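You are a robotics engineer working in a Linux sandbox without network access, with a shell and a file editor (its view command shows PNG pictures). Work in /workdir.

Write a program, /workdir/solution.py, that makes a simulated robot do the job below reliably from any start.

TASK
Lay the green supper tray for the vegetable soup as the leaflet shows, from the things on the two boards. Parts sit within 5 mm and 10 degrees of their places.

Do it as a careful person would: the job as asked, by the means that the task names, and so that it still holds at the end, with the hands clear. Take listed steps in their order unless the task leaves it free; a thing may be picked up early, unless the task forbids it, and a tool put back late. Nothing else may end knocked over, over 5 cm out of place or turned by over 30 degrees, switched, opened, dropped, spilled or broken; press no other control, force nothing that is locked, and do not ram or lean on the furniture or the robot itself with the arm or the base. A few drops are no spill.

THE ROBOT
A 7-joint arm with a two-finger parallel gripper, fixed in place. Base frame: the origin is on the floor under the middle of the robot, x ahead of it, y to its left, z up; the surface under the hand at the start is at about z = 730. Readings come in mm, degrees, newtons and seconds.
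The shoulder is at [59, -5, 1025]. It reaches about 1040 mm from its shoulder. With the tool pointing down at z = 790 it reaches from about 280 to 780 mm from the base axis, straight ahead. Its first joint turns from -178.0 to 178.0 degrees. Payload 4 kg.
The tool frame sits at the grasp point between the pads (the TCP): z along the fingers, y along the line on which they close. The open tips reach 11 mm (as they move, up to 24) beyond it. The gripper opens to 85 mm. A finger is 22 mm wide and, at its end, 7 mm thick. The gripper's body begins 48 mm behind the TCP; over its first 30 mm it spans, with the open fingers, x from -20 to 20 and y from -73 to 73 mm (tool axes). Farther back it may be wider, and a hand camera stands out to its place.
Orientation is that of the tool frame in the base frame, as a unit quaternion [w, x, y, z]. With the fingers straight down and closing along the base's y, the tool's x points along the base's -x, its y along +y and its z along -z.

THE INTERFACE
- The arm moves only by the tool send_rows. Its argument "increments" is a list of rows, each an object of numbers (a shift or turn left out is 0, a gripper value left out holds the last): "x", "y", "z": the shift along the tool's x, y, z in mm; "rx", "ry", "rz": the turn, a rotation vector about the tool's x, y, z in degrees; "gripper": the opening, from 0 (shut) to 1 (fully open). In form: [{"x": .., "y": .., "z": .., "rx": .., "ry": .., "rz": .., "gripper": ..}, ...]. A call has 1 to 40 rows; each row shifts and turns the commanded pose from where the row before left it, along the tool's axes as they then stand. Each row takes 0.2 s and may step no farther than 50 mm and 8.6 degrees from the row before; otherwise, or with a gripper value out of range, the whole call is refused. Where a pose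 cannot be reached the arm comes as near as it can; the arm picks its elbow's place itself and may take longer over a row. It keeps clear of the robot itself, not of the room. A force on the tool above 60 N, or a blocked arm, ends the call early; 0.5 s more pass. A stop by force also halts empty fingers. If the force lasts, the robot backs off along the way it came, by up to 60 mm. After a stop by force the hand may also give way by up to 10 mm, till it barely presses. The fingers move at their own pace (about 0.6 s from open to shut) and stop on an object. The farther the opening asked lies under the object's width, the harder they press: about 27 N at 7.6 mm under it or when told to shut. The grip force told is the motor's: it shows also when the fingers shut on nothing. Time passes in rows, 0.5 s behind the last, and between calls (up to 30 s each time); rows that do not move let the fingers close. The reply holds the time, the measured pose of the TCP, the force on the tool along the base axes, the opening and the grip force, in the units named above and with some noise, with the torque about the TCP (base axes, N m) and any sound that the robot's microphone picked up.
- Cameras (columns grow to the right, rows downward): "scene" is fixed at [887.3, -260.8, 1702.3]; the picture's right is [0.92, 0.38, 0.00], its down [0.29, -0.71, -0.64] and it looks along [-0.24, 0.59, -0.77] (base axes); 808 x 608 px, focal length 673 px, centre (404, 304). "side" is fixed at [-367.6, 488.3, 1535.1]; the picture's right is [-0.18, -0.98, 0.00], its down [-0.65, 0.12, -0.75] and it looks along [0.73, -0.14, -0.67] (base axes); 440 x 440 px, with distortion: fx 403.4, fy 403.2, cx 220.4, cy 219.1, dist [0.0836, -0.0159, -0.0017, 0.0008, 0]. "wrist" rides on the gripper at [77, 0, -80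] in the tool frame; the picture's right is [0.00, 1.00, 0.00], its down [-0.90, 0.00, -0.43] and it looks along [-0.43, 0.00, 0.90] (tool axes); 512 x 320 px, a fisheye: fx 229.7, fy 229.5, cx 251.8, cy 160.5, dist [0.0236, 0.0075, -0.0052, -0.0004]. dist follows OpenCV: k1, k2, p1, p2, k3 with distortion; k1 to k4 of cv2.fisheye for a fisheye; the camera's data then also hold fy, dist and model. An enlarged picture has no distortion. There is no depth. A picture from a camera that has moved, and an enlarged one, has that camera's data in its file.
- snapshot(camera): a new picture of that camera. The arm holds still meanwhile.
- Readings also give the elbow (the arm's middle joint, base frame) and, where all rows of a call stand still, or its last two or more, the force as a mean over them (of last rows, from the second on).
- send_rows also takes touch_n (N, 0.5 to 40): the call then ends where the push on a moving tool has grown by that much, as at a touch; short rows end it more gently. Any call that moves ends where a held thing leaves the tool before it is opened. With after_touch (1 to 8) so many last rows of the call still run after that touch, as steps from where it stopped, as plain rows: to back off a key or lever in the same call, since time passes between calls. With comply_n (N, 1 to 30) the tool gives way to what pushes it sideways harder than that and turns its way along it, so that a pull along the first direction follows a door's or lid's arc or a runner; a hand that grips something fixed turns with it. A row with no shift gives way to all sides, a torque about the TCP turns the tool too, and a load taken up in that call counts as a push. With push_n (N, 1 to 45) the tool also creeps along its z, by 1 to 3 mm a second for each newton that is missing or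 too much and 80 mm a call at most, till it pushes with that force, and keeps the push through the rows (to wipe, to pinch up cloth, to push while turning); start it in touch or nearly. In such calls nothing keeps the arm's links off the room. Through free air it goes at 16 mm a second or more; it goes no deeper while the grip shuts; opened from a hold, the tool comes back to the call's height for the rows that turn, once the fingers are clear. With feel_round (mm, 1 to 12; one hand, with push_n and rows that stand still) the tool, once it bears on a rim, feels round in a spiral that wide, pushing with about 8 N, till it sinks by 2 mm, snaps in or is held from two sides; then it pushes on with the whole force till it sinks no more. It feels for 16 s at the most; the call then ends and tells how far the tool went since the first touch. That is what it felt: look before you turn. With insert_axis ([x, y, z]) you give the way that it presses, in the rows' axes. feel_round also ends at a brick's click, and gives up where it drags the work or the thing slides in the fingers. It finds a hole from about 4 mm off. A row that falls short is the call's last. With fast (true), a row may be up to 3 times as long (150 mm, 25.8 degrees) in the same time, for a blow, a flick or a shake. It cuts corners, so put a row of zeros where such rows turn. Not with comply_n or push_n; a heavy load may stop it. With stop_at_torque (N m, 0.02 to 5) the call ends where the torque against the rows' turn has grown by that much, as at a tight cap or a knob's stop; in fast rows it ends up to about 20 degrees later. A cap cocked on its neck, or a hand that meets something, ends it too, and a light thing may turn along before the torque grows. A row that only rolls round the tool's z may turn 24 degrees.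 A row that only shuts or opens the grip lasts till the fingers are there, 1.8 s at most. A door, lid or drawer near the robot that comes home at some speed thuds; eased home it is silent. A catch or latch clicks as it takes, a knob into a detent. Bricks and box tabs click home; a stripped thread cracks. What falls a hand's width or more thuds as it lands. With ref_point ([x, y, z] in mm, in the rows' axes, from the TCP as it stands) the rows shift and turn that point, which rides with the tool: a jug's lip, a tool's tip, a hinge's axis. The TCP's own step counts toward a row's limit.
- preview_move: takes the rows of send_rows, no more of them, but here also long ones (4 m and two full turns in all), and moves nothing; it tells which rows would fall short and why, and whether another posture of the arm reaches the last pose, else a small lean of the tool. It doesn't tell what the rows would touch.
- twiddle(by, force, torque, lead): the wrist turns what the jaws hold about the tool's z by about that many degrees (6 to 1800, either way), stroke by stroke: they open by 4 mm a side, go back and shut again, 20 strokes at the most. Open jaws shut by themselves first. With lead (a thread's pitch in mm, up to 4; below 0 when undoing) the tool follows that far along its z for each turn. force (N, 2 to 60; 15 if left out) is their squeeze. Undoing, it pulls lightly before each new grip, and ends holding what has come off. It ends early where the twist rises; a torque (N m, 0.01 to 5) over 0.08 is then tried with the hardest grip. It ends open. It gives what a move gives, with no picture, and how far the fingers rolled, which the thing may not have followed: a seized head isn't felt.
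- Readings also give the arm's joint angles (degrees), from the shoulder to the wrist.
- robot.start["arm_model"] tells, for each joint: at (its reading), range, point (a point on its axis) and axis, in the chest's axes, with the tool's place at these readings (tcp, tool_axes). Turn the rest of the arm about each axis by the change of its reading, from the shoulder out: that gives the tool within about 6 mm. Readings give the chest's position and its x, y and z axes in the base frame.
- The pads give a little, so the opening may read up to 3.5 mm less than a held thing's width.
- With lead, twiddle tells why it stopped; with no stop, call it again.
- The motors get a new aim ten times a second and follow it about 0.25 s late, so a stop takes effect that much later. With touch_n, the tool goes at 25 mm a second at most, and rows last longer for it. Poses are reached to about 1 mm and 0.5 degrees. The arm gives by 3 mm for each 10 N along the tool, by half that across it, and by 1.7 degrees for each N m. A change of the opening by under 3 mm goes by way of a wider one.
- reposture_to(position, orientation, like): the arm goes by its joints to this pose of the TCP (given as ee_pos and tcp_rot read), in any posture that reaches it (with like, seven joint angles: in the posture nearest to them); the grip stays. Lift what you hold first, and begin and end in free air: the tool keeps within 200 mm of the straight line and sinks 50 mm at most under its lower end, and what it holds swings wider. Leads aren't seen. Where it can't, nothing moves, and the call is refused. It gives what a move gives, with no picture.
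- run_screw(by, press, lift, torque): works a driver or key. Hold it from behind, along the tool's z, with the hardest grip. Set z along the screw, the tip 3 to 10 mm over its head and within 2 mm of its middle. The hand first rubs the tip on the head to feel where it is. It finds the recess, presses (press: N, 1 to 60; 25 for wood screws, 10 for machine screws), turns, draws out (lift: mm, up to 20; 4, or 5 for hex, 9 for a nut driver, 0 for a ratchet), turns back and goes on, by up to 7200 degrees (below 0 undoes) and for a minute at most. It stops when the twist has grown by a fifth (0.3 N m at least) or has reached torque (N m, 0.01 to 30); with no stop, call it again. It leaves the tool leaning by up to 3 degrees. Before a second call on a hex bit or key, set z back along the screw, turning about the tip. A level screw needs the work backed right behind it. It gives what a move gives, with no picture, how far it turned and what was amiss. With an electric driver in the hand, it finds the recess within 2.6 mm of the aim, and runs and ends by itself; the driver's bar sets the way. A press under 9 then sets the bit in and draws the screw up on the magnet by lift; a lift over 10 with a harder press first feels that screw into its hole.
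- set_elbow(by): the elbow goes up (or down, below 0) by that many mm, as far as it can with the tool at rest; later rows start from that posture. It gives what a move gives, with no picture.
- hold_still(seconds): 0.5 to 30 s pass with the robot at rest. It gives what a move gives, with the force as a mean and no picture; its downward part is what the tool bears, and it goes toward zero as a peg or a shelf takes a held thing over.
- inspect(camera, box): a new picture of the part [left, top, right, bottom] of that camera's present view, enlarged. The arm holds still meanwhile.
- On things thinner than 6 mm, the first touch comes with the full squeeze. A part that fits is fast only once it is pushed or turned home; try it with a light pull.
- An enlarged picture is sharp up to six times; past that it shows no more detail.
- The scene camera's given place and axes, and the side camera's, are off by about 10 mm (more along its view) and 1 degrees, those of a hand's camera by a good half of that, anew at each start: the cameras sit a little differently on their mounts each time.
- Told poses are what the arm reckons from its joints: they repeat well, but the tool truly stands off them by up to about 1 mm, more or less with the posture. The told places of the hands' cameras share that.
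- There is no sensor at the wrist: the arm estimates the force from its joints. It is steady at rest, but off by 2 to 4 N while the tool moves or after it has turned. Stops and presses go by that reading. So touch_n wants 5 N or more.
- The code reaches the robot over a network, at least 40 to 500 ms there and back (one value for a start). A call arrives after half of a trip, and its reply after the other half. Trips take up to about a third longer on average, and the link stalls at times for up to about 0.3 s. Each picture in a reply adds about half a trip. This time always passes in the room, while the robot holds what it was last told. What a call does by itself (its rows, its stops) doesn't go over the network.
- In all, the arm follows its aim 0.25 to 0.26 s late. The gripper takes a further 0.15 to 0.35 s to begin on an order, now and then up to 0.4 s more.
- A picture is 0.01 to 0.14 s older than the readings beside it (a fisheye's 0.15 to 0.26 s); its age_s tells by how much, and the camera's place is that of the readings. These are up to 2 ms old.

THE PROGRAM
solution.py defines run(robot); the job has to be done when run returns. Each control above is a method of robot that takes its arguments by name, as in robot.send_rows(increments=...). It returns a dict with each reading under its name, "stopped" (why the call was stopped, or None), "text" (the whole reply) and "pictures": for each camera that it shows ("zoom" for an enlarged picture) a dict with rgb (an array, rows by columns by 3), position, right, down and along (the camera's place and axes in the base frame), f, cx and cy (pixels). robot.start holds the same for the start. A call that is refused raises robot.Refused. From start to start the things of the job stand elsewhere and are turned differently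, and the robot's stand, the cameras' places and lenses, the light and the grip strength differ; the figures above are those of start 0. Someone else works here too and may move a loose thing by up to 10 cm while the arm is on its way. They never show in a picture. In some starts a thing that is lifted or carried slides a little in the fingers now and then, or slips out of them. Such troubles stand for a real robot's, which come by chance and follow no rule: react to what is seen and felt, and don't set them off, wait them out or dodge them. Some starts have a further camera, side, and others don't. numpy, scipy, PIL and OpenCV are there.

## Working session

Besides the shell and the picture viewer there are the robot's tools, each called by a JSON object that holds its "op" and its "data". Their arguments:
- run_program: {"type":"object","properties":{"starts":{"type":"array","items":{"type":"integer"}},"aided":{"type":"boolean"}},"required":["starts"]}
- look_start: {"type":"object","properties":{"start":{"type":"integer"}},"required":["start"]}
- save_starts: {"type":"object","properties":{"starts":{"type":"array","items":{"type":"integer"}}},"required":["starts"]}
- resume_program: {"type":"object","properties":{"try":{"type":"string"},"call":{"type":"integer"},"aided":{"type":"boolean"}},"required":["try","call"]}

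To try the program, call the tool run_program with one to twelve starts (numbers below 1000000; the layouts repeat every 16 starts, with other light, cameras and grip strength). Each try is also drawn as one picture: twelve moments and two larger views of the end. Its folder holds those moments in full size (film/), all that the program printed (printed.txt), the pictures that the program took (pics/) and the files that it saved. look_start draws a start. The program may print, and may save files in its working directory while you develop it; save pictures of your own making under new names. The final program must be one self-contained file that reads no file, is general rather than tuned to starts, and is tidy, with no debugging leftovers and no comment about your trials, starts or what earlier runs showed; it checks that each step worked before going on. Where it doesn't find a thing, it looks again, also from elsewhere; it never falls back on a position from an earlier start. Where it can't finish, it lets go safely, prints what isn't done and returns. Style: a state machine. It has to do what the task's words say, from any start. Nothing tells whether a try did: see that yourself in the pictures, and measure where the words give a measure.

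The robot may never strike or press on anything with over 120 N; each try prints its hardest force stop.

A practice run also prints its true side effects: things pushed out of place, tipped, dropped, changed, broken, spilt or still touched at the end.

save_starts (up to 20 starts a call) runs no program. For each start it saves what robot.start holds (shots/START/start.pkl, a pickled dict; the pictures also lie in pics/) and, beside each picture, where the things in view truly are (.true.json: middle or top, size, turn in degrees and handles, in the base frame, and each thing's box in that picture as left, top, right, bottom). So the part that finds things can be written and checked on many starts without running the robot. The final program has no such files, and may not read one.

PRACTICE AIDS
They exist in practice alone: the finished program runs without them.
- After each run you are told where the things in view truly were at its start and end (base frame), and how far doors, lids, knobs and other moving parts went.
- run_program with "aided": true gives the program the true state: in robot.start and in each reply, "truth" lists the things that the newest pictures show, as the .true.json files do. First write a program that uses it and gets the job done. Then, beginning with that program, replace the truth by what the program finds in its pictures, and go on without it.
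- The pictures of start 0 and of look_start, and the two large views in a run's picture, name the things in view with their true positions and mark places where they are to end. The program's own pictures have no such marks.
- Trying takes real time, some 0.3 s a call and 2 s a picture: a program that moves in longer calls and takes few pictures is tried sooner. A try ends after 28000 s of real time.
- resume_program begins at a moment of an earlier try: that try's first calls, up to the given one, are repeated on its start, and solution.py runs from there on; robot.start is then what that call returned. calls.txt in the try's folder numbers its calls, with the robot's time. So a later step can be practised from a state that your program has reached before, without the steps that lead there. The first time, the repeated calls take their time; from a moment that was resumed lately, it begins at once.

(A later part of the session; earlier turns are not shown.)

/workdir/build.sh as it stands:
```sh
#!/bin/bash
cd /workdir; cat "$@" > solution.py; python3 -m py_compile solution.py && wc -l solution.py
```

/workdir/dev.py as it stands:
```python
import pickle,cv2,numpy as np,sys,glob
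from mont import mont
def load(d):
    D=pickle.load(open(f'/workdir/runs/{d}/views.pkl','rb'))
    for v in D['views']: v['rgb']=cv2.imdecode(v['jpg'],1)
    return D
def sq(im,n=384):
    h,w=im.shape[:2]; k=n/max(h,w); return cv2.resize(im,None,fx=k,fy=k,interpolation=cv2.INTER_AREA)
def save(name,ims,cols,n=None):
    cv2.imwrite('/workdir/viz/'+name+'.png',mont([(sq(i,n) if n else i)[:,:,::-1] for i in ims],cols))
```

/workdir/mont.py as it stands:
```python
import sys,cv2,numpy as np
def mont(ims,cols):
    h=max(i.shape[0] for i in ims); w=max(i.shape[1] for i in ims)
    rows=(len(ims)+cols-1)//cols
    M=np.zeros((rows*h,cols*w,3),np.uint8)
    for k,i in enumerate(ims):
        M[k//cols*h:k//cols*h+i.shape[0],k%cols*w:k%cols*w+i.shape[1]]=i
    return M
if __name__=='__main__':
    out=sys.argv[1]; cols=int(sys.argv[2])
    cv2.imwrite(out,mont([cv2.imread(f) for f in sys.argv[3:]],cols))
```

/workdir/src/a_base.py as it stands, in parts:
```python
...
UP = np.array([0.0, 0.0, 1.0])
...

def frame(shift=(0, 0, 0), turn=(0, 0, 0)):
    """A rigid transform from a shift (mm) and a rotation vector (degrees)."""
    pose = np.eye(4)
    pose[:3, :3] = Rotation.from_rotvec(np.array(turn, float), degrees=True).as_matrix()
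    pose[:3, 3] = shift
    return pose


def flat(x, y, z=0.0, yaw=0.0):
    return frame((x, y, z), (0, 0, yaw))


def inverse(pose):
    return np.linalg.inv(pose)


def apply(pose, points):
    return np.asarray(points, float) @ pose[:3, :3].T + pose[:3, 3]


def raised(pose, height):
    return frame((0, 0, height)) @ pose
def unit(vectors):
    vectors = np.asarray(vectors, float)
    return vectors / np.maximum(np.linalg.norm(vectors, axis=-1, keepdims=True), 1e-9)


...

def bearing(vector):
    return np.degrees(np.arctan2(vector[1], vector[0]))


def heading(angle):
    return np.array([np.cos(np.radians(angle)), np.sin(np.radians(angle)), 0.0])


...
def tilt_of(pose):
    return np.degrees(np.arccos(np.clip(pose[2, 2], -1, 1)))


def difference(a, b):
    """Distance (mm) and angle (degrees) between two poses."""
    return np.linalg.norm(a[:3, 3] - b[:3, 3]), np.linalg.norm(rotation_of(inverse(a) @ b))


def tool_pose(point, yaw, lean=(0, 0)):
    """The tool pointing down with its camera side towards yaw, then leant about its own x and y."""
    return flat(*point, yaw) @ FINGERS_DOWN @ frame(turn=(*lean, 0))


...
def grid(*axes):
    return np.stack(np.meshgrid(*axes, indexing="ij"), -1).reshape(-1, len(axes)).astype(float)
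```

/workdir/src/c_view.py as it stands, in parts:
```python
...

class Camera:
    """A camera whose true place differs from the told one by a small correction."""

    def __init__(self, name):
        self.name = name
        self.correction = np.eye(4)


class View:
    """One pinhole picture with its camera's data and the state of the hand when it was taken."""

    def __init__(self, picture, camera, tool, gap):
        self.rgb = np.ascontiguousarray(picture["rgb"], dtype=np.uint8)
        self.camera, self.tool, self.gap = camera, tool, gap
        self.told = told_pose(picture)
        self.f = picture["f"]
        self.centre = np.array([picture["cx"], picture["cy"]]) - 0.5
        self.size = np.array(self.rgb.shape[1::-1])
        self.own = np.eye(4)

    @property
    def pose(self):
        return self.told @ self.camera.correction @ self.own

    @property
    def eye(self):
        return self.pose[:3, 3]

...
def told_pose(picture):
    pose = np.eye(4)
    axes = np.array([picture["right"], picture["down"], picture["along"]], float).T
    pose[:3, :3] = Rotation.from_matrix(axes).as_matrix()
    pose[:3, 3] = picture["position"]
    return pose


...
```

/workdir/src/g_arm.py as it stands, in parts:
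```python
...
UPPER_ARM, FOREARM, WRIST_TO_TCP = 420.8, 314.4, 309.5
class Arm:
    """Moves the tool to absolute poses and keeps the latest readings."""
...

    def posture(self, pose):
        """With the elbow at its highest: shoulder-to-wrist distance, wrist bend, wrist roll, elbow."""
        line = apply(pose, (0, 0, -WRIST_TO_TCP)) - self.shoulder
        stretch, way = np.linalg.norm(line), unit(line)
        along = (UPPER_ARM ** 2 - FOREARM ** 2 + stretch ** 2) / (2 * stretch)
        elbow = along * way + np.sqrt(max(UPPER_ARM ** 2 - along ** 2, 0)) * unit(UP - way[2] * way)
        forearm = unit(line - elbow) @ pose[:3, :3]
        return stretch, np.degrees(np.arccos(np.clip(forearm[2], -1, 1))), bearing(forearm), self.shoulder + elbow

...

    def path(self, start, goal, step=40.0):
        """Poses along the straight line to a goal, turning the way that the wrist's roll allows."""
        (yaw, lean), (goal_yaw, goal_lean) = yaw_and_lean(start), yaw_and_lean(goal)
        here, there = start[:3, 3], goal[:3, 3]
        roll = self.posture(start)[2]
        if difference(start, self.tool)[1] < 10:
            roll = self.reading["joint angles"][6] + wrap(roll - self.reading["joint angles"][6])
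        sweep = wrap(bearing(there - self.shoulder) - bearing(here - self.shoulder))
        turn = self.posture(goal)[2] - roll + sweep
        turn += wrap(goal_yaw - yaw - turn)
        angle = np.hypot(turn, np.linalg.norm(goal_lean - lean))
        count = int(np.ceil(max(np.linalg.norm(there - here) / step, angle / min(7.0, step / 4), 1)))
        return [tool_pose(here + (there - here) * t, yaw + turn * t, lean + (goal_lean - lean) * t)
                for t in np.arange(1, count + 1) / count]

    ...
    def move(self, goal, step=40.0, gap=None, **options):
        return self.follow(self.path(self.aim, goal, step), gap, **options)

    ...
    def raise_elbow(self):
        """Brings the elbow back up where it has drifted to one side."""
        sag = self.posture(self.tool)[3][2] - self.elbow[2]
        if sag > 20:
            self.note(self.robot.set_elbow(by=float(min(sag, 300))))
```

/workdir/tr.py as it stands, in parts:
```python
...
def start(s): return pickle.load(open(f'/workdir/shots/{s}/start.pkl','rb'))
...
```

View /workdir/viz/a.png

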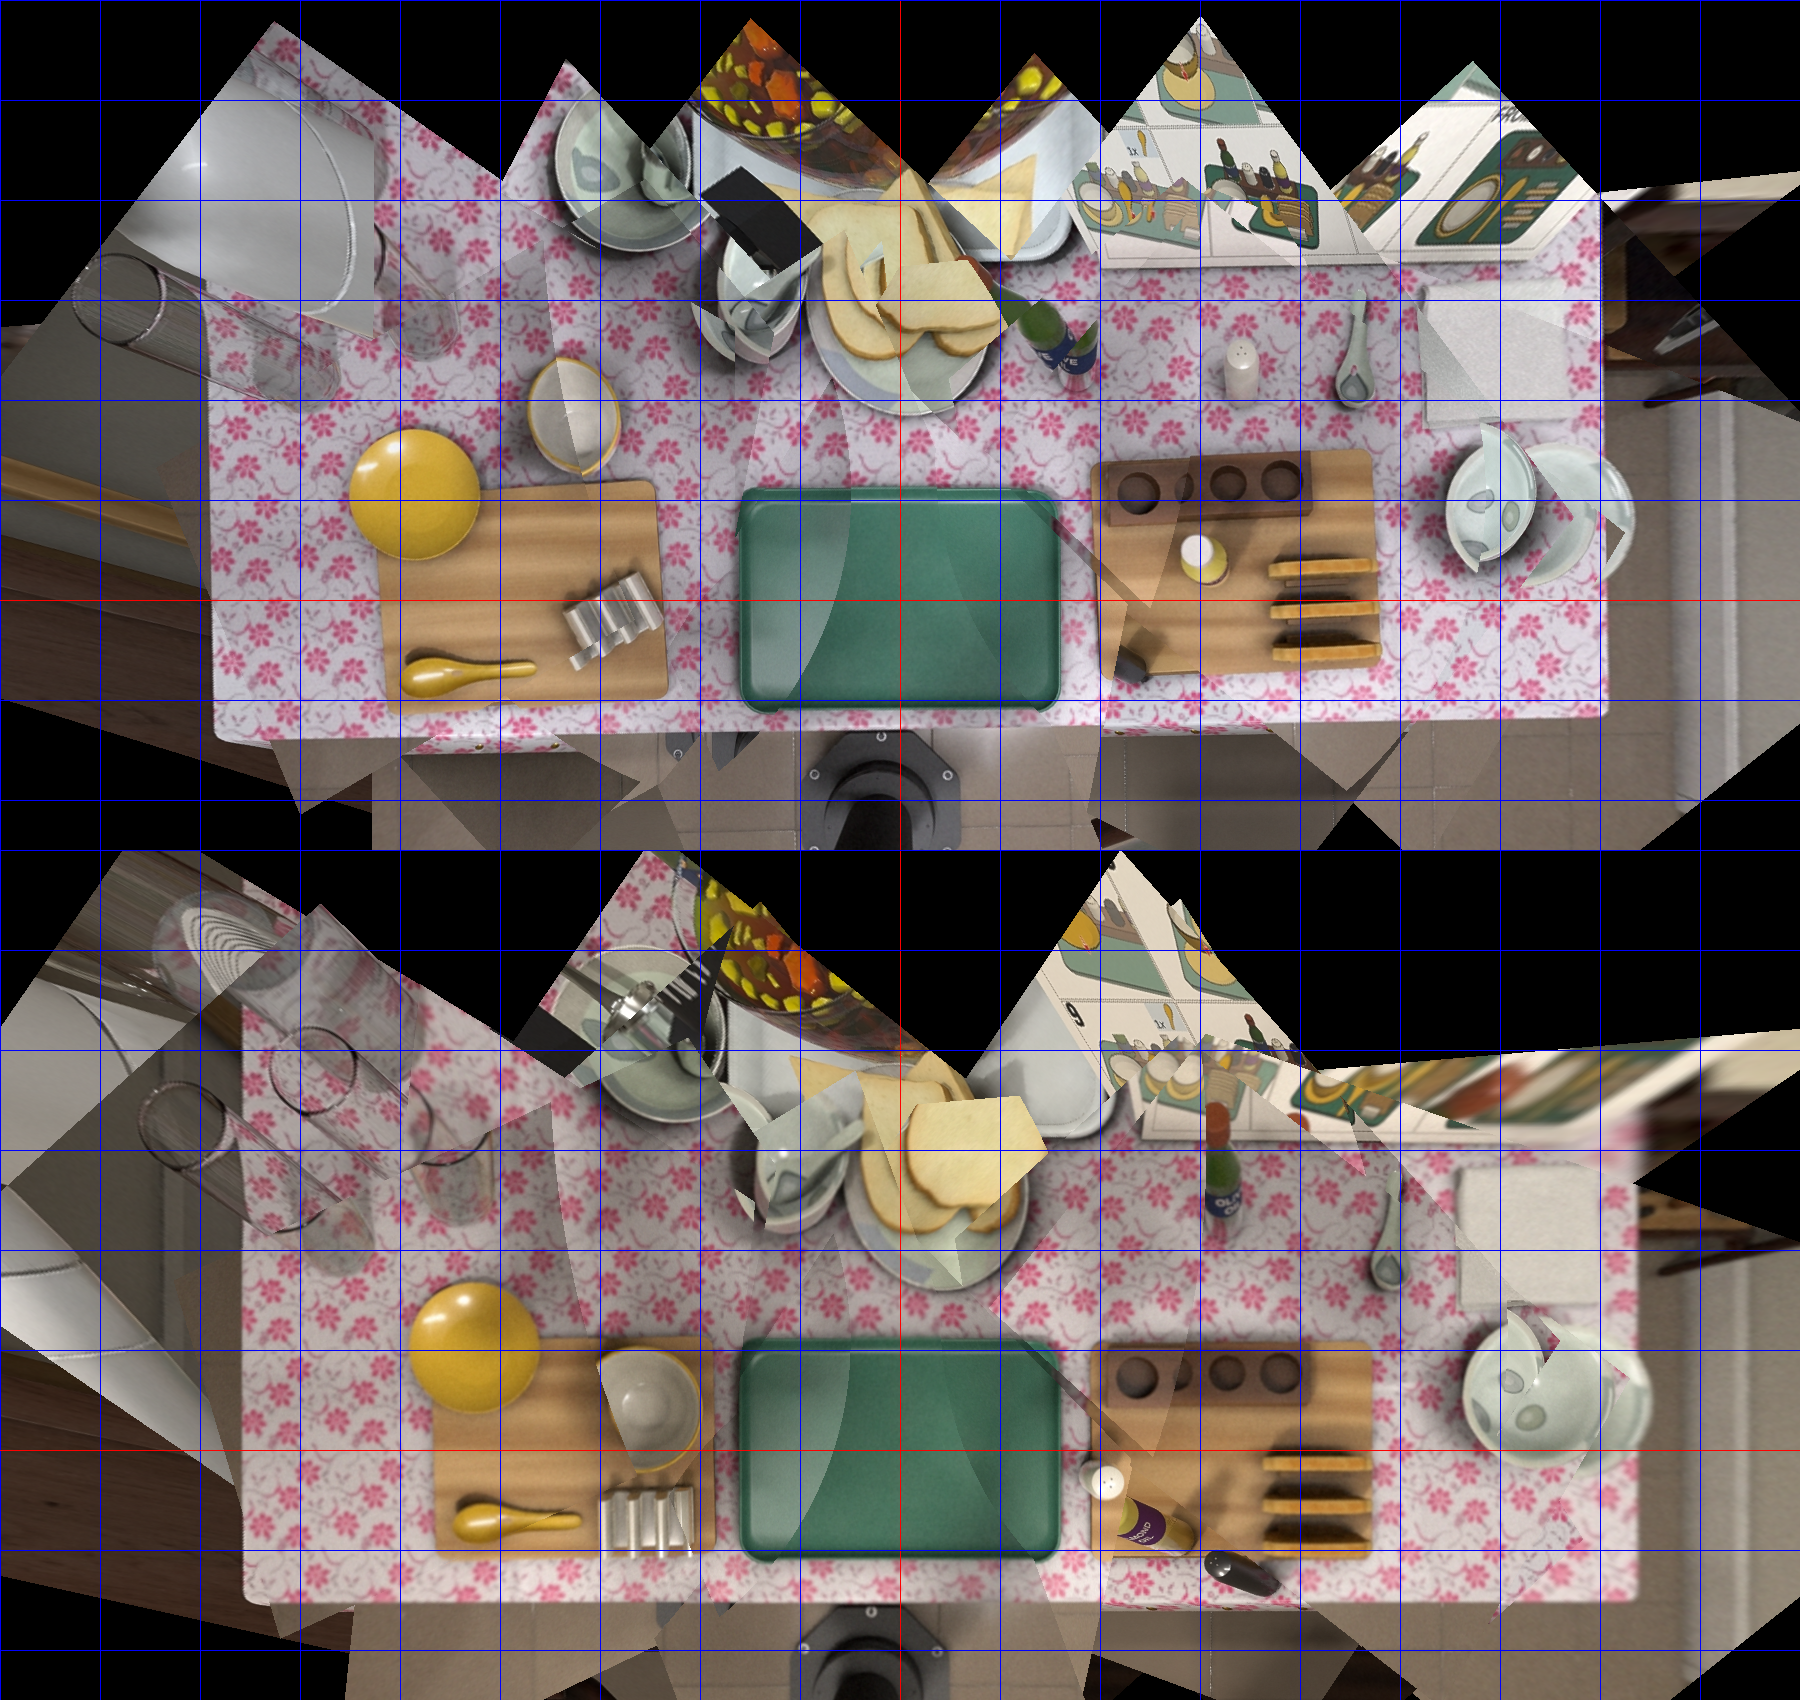

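```bash
cd /workdir && df -h . | tail -1 && du -sh runs && ls runs/008_start0/pics | head -5 && cat runs/008_start0/pics/$(ls runs/008_start0/pics | grep json | sed -n 8p) | head -c 700; head -5 runs/008_start0/calls.txt | cut -c1-200
python3 - <<'E'
import re
s=open('/workdir/src/a_base.py').read()
s=s.replace('''def frame(shift=(0, 0, 0), turn=(0, 0, 0)):
    """A rigid transform from a shift (mm) and a rotation vector (degrees)."""
    pose = np.eye(4)
    pose[:3, :3] = Rotation.from_rotvec(np.array(turn, float), degrees=True).as_matrix()
    pose[:3, 3] = shift
    return pose
''','''def frame(shift=(0, 0, 0), turn=(0, 0, 0)):
    """A rigid transform from a shift (mm) and a rotation vector (degrees), or a stack of them."""
    shift, turn = np.broadcast_arrays(np.array(shift, float), np.array(turn, float))
    pose = np.zeros(shift.shape[:-1] + (4, 4))
    pose[..., :3, :3] = Rotation.from_rotvec(turn.copy(), degrees=True).as_matrix()
    pose[..., :3, 3], pose[..., 3, 3] = shift, 1
    return pose
''')
s=s.replace('''def apply(pose, points):
    return np.asarray(points, float) @ pose[:3, :3].T + pose[:3, 3]
''','''def apply(pose, points):
    """Transforms points by one pose, or a list of points by each of a stack of poses."""
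    shift = pose[:3, 3] if pose.ndim == 2 else pose[..., None, :3, 3]
    return np.asarray(points, float) @ pose[..., :3, :3].swapaxes(-1, -2) + shift
''')
s=s.replace('''def bearing(vector):
    return np.degrees(np.arctan2(vector[1], vector[0]))
''','''def bearing(vectors):
    return np.degrees(np.arctan2(vectors[..., 1], vectors[..., 0]))


def angle_between(a, b):
    return np.degrees(np.arccos(np.clip((unit(a) * unit(b)).sum(-1), -1, 1)))
''')
s=s.replace('''    return np.degrees(np.arccos(np.clip(pose[2, 2], -1, 1)))''','''    return angle_between(pose[..., :3, 2], UP)''')
open('/workdir/src/a_base.py','w').write(s)
s=open('/workdir/src/g_arm.py').read()
a=s.index('    def posture'); b=s.index('    def path')
s=s[:a]+'''    def posture(self, poses):
        """With the elbow at its highest: shoulder-to-wrist distance, wrist bend, wrist roll, elbow."""
        line = poses[..., :3, 3] - WRIST_TO_TCP * poses[..., :3, 2] - self.shoulder
        stretch, way = np.linalg.norm(line, axis=-1, keepdims=True), unit(line)
        along = (UPPER_ARM ** 2 - FOREARM ** 2 + stretch ** 2) / (2 * stretch)
        elbow = along * way + np.sqrt(np.maximum(UPPER_ARM ** 2 - along ** 2, 0)) * unit(UP - way[..., 2:] * way)
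        forearm = ((line - elbow)[..., None] * poses[..., :3, :3]).sum(-2)
        return stretch[..., 0], angle_between(forearm, UP), bearing(forearm), self.shoulder + elbow

    def strain(self, poses):
        """Zero for an easy pose, one at the edge of what the arm can do."""
        stretch, bend, roll, _ = self.posture(poses)
        return np.max([(stretch - 670) / 50, (400 - stretch) / 70, (40 - bend) / 22, (bend - 95) / 15,
                       (abs(roll) - 120) / 35], axis=0).clip(0)

'''+s[b:]
open('/workdir/src/g_arm.py','w').write(s)
s=open('/workdir/src/c_view.py').read()
a=s.index('class Camera'); b=s.index('class View')
s=s[:a]+'''class Camera:
    """A camera whose true place differs from the told one by a small correction."""

    def __init__(self, name, picture, tool):
        self.name, self.on_hand = name, name == "wrist"
        self.mount = (inverse(tool) if self.on_hand else np.eye(4)) @ told_pose(picture)
        self.f, self.centre = picture["f"], np.array([picture["cx"], picture["cy"]])
        self.size = np.array(picture["rgb"].shape[1::-1])
        self.correction = np.eye(4)

    def box(self, centre, radius, tool):
        """The part of the whole picture that shows a ball; None where its middle lies outside."""
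        pose = (tool if self.on_hand else np.eye(4)) @ self.mount @ self.correction
        local = apply(inverse(pose), centre) + radius * np.array([(0, 0, 0), (1, 0, 0), (-1, 0, 0), (0, 1, 0), (0, -1, 0)])
        off_axis = np.radians(angle_between(local, UP))[:, None]
        pixels = self.centre + self.f * unit(local[:, :2]) * (off_axis if self.on_hand else np.tan(off_axis))
        if local[0, 2] < 0 or (pixels[0] < 0).any() or (pixels[0] > self.size).any():
            return None
        least = self.size.max() / 12
        low, high = np.minimum(pixels.min(0), pixels[0] - least), np.maximum(pixels.max(0), pixels[0] + least)
        return [int(edge) for edge in (*np.maximum(low, 0), *np.minimum(high, self.size))]


'''+s[b:]
open('/workdir/src/c_view.py','w').write(s)
E
cat > exp/survey.py <<'E'
import pickle
SIGHT=unit([-0.24,0,0.97])
ATT=np.array([tool_pose((0,0,0),yaw,(a,b)) for yaw,a,b in grid(range(0,360,15),range(-30,31,10),range(-40,51,10))])
def vantage(arm,cam,target,distance,direction,roll,floor):
    P=ATT.copy(); sight=P[:,:3,:3]@SIGHT
    P[:,:3,3]=target-distance*sight-P[:,:3,:3]@cam.mount[:3,3]
    cost=angle_between(sight,direction)/10+abs(arm.posture(P)[2]-roll)/40+4*arm.strain(P)**2+np.maximum(floor-P[:,2,3],0)/10+(180-tilt_of(P))/60
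    return P[cost.argmin()]
def run(robot):
    arm=Arm(robot); cams={n:Camera(n,p,arm.tool) for n,p in robot.start['pictures'].items()}; views=[]
    t=[t for t in robot.start['truth'] if 'tray' in t['name']][0]; F=flat(*t['centre'][:2],730,t['yaw'])
    def zoom(n,c,r,tag):
        b=cams[n].box(c,r,arm.tool) if n in cams else None
        if b is None: return
        z=dict(robot.inspect(camera=n,box=b)['pictures']['zoom']); z.update(cam=n,tool=arm.tool.copy(),gap=arm.gap,elbow=arm.elbow,tag=tag,joints=arm.reading['joint angles']); z['jpg']=cv2.imencode('.png',z.pop('rgb'))[1]; views.append(z)
    sg=np.sign(arm.reading['joint angles'][6]); R,M,L=(360,40),(0,0),(-370,30)
    worst=0
    for c,d,az,sl,roll,fixed in [(M,400,90,10,115*sg,[]),(R,400,0,25,70*sg,[L]),(R,400,110,28,0,[]),(R,380,200,12,-50*sg,[]),(M,340,180,30,-110*sg,[]),(L,380,180,25,-60*sg,[R,M]),(L,380,60,20,30*sg,[])]:
        c=apply(F,(*c,0)); G=vantage(arm,cams['wrist'],c,d,heading(az+t['yaw'])*np.sin(np.radians(sl))-UP*np.cos(np.radians(sl)),roll,730+200)
        arm.move(G); arm.raise_elbow(); worst=max(worst,difference(G,arm.tool)[0]); zoom('wrist',c,270,'survey')
        for f in fixed:
            for n in ('scene','side'): zoom(n,apply(F,(*f,0)),240,'survey')
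    print('worst',round(worst,1),'t',arm.reading['time'])
    pickle.dump(dict(views=views,start=robot.start),open('views.pkl','wb'))
E
./build.sh src/a_base.py src/b_shape.py src/c_view.py src/g_arm.py exp/survey.py
```

```text
/dev/vda        252G  1.9G   80G   3% /
359M	runs
000_scene.json
000_scene.png
000_side.json
000_side.png
000_wrist.json
{"position": [887.3, -260.8, 1702.3], "right": [0.9246, 0.381, 0.0], "down": [0.2938, -0.713, -0.6366], "along": [-0.2426, 0.5886, -0.7712], "f": 2986.5, "cx": 603.7, "cy": 403.9, "age_s": 0.071}1 1.3 s send_rows
2 2.5 s send_rows
3 10.0 s send_rows
4 11.8 s send_rows
5 13.5 s send_rows
466 solution.py
```

{"op": "run_program", "data": {"starts": [16,17], "aided": true}}

```text
start 16: the program ran to its end; ended at 32 s after 21 calls; force stops 0; side effects: none; picture: runs/009_start16/film.png
truly, at the start (base frame, mm): green supper tray middle [461.0, 402.0, 738.0], turned -43.0 degrees; cruet block middle [712.0, 224.0, 752.0], turned -45.0 degrees; olive oil cruet middle [672.0, 162.0, 797.0], turned 30.0 degrees; salt pot middle [735.0, 386.0, 760.0], turned -116.0 degrees; pepper pot middle [597.0, 55.0, 760.0], turned 72.0 degrees; almond oil cruet middle [551.0, 191.0, 797.0], turned -171.0 degrees; yellow saucer middle [192.0, 694.0, 749.0], turned -48.0 degrees; yellow bowl middle [312.0, 612.0, 766.0], turned -43.0 degrees; toast rack middle [211.0, 513.0, 754.0], turned 42.0 degrees; toast half middle [675.0, 42.0, 768.0], turned -45.0 degrees; toast half middle [701.0, 67.0, 768.0], turned -45.0 degrees; toast half middle [726.0, 93.0, 768.0], turned -45.0 degrees; yellow spoon middle [122.0, 610.0, 750.0], turned -48.0 degrees
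truly, at the end (base frame, mm): green supper tray middle [461.0, 402.0, 738.0], turned -43.0 degrees; cruet block middle [712.0, 224.0, 752.0], turned -45.0 degrees; olive oil cruet middle [672.0, 162.0, 797.0], turned 30.0 degrees; salt pot middle [735.0, 386.0, 760.0], turned -116.0 degrees; pepper pot middle [597.0, 55.0, 760.0], turned 72.0 degrees; almond oil cruet middle [551.0, 191.0, 797.0], turned -171.0 degrees; yellow saucer middle [192.0, 694.0, 749.0], turned -48.0 degrees; yellow bowl middle [312.0, 612.0, 766.0], turned -43.0 degrees; toast rack middle [211.0, 513.0, 754.0], turned 42.0 degrees; toast half middle [675.0, 42.0, 768.0], turned -45.0 degrees; toast half middle [701.0, 67.0, 768.0], turned -45.0 degrees; toast half middle [726.0, 93.0, 768.0], turned -45.0 degrees; yellow spoon middle [122.0, 610.0, 750.0], turned -48.0 degrees; beech board middle [211.0, 615.0, 734.0], turned -48.0 degrees; tumbler middle [318.0, 884.0, 776.0], turned -45.0 degrees; tumbler middle [198.0, 933.0, 776.0], turned -45.0 degrees
worst 1.3 t 31.5

start 17: the program ran to its end; ended at 26 s after 21 calls; force stops 0; side effects: none; picture: runs/009_start17/film.png
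truly, at the start (base frame, mm): green supper tray middle [469.0, -70.0, 738.0], turned -91.0 degrees; cruet block middle [568.0, -379.0, 752.0], turned -88.0 degrees; olive oil cruet middle [692.0, -251.0, 788.0], turned 132.0 degrees; salt pot middle [671.0, -416.0, 760.0], turned -116.0 degrees; pepper pot middle [393.0, -309.0, 769.0], turned 60.0 degrees; almond oil cruet middle [494.0, -384.0, 797.0], turned 59.0 degrees; yellow saucer middle [576.0, 406.0, 749.0], turned 4.0 degrees; yellow bowl middle [639.0, 248.0, 757.0], turned -177.0 degrees; toast rack middle [461.0, 217.0, 754.0], turned -153.0 degrees; toast half middle [416.0, -486.0, 768.0], turned -88.0 degrees; toast half middle [452.0, -485.0, 768.0], turned -88.0 degrees; toast half middle [488.0, -484.0, 768.0], turned -88.0 degrees; yellow spoon middle [406.0, 359.0, 750.0], turned -87.0 degrees; beech board middle [499.0, -406.0, 742.0], turned -88.0 degrees
truly, at the end (base frame, mm): green supper tray middle [469.0, -70.0, 738.0], turned -91.0 degrees; cruet block middle [568.0, -379.0, 752.0], turned -88.0 degrees; olive oil cruet middle [692.0, -251.0, 788.0], turned 132.0 degrees; salt pot middle [671.0, -416.0, 760.0], turned -116.0 degrees; pepper pot middle [393.0, -309.0, 769.0], turned 60.0 degrees; almond oil cruet middle [494.0, -384.0, 797.0], turned 59.0 degrees; yellow saucer middle [576.0, 406.0, 749.0], turned 4.0 degrees; yellow bowl middle [639.0, 248.0, 757.0], turned -177.0 degrees; toast rack middle [461.0, 217.0, 754.0], turned -153.0 degrees; toast half middle [416.0, -486.0, 768.0], turned -88.0 degrees; toast half middle [452.0, -485.0, 768.0], turned -88.0 degrees; toast half middle [488.0, -484.0, 768.0], turned -88.0 degrees; yellow spoon middle [406.0, 359.0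, 750.0], turned -87.0 degrees; beech board middle [479.0, 307.0, 734.0], turned -87.0 degrees; tumbler middle [750.0, 400.0, 776.0], turned -90.0 degrees; tumbler middle [700.0, 520.0, 776.0], turned -90.0 degrees
worst 1.5 t 25.2
```

```bash
cd /workdir && ls runs/009_start16; cat runs/009_start16/printed.txt | cut -c1-200; cat > /tmp/v.py <<'E'
import sys; sys.path.insert(0,'/workdir')
from dev import *
ims=[]
for d in ('009_start16','009_start17'):
    D=load(d); ims+=[v['rgb'] for v in D['views']][:14]
save('a',ims,7,260)
E
python3 /tmp/v.py
```

```text
calls.txt
film
film.png
pics
printed.txt
solution.py
views.pkl
worst 1.3 t 31.5
```

View /workdir/viz/a.png

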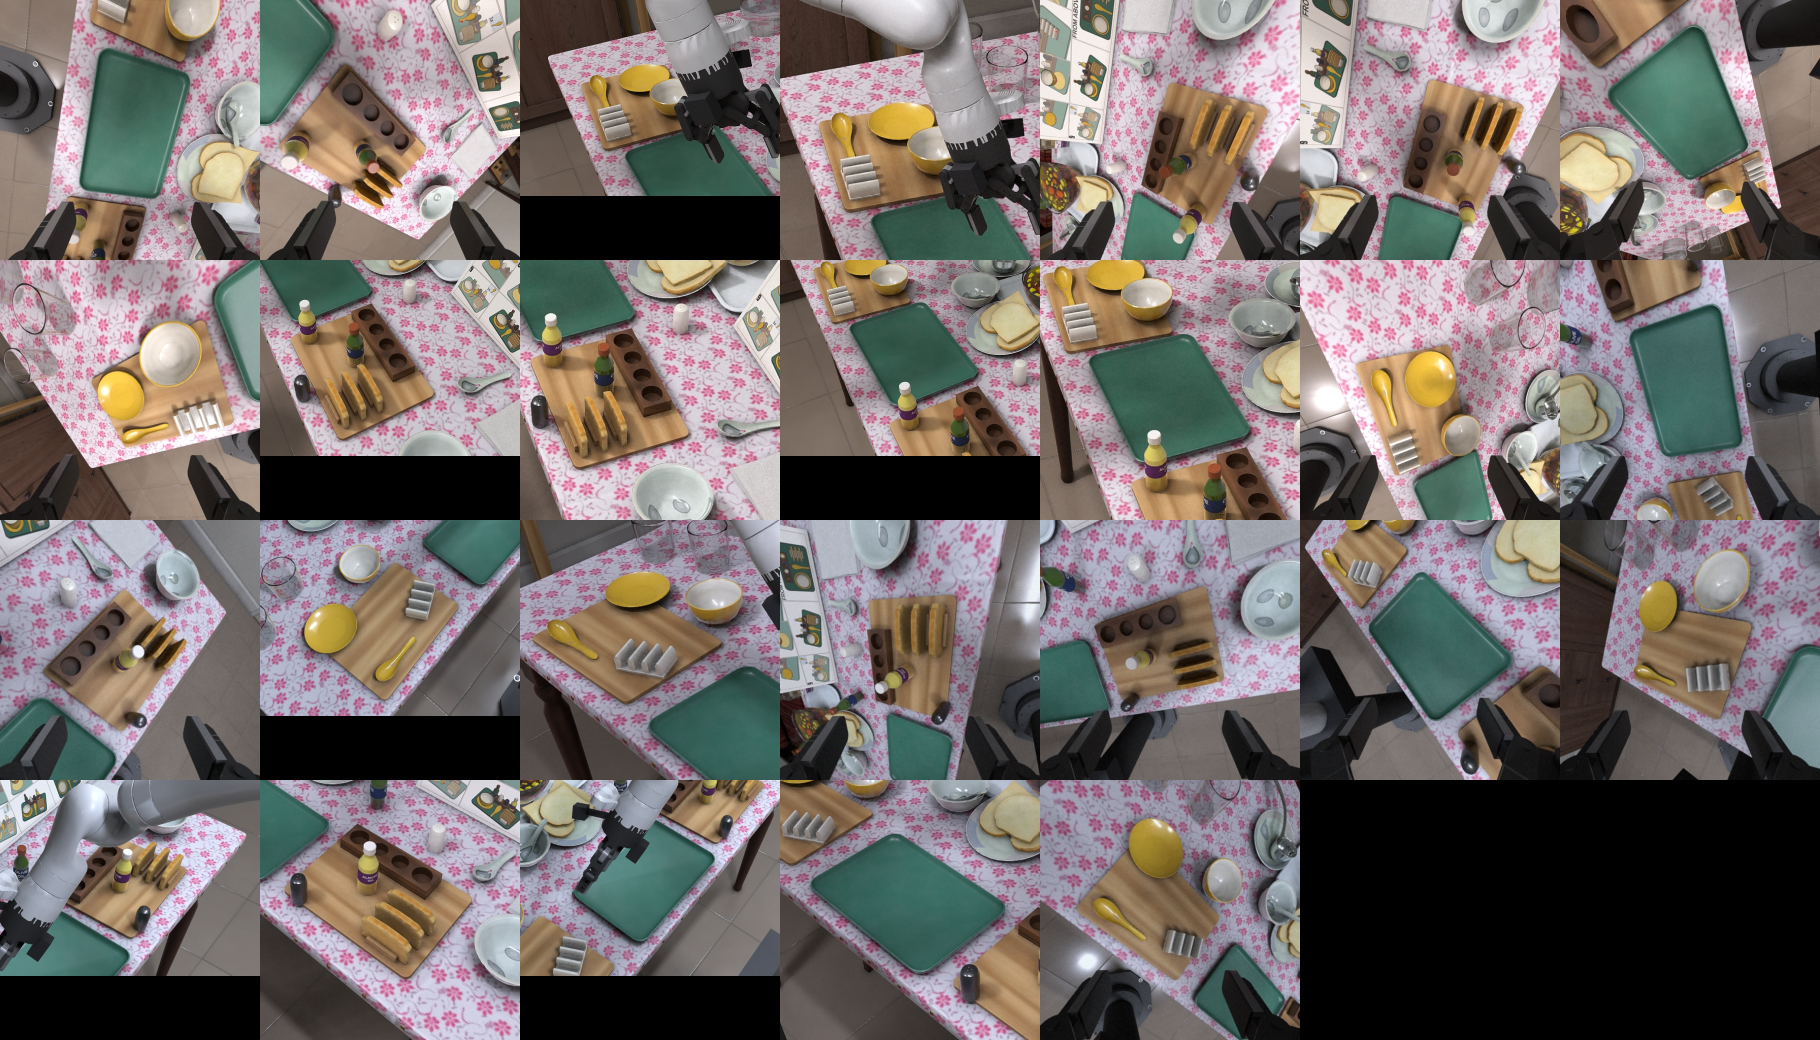

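```bash
cd /workdir && python3 - <<'E'
s=open('/workdir/exp/survey.py').read()
s=s.replace("    worst=0\n","""    worst=0; best={}
    def blocked(n,c):
        eye=cams[n].mount[:3,3]; P=c+grid(range(-180,181,60),range(-150,151,60),[0])@F[:3,:3].T
        W=apply(arm.tool,(0,0,-309.5)); J=np.concatenate([np.linspace(a,b,12) for a,b in ((arm.shoulder,arm.elbow),(arm.elbow,W),(W,arm.tool[:3,3]))])
        return (np.linalg.norm(np.cross(unit(P-eye)[:,None],J-eye),axis=2).min(1)<70).mean()
""")
s=s.replace("""        for f in fixed:
            for n in ('scene','side'): zoom(n,apply(F,(*f,0)),240,'survey')
""","""        for f in (R,M,L):
            for n in set(cams)-{'wrist'}:
                b=blocked(n,apply(F,(*f,0)))
                if b<best.get((n,f),.45)-.15: best[n,f]=b; zoom(n,apply(F,(*f,0)),240,'survey')
""")
s=s.replace("print('worst',round(worst,1),'t',arm.reading['time'])","print(round(worst,1),[round(b,2) for b in map(float,best.values())])")
open('/workdir/exp/survey.py','w').write(s)
E
./build.sh src/a_base.py src/b_shape.py src/c_view.py src/g_arm.py exp/survey.py
```

```text
472 solution.py
```

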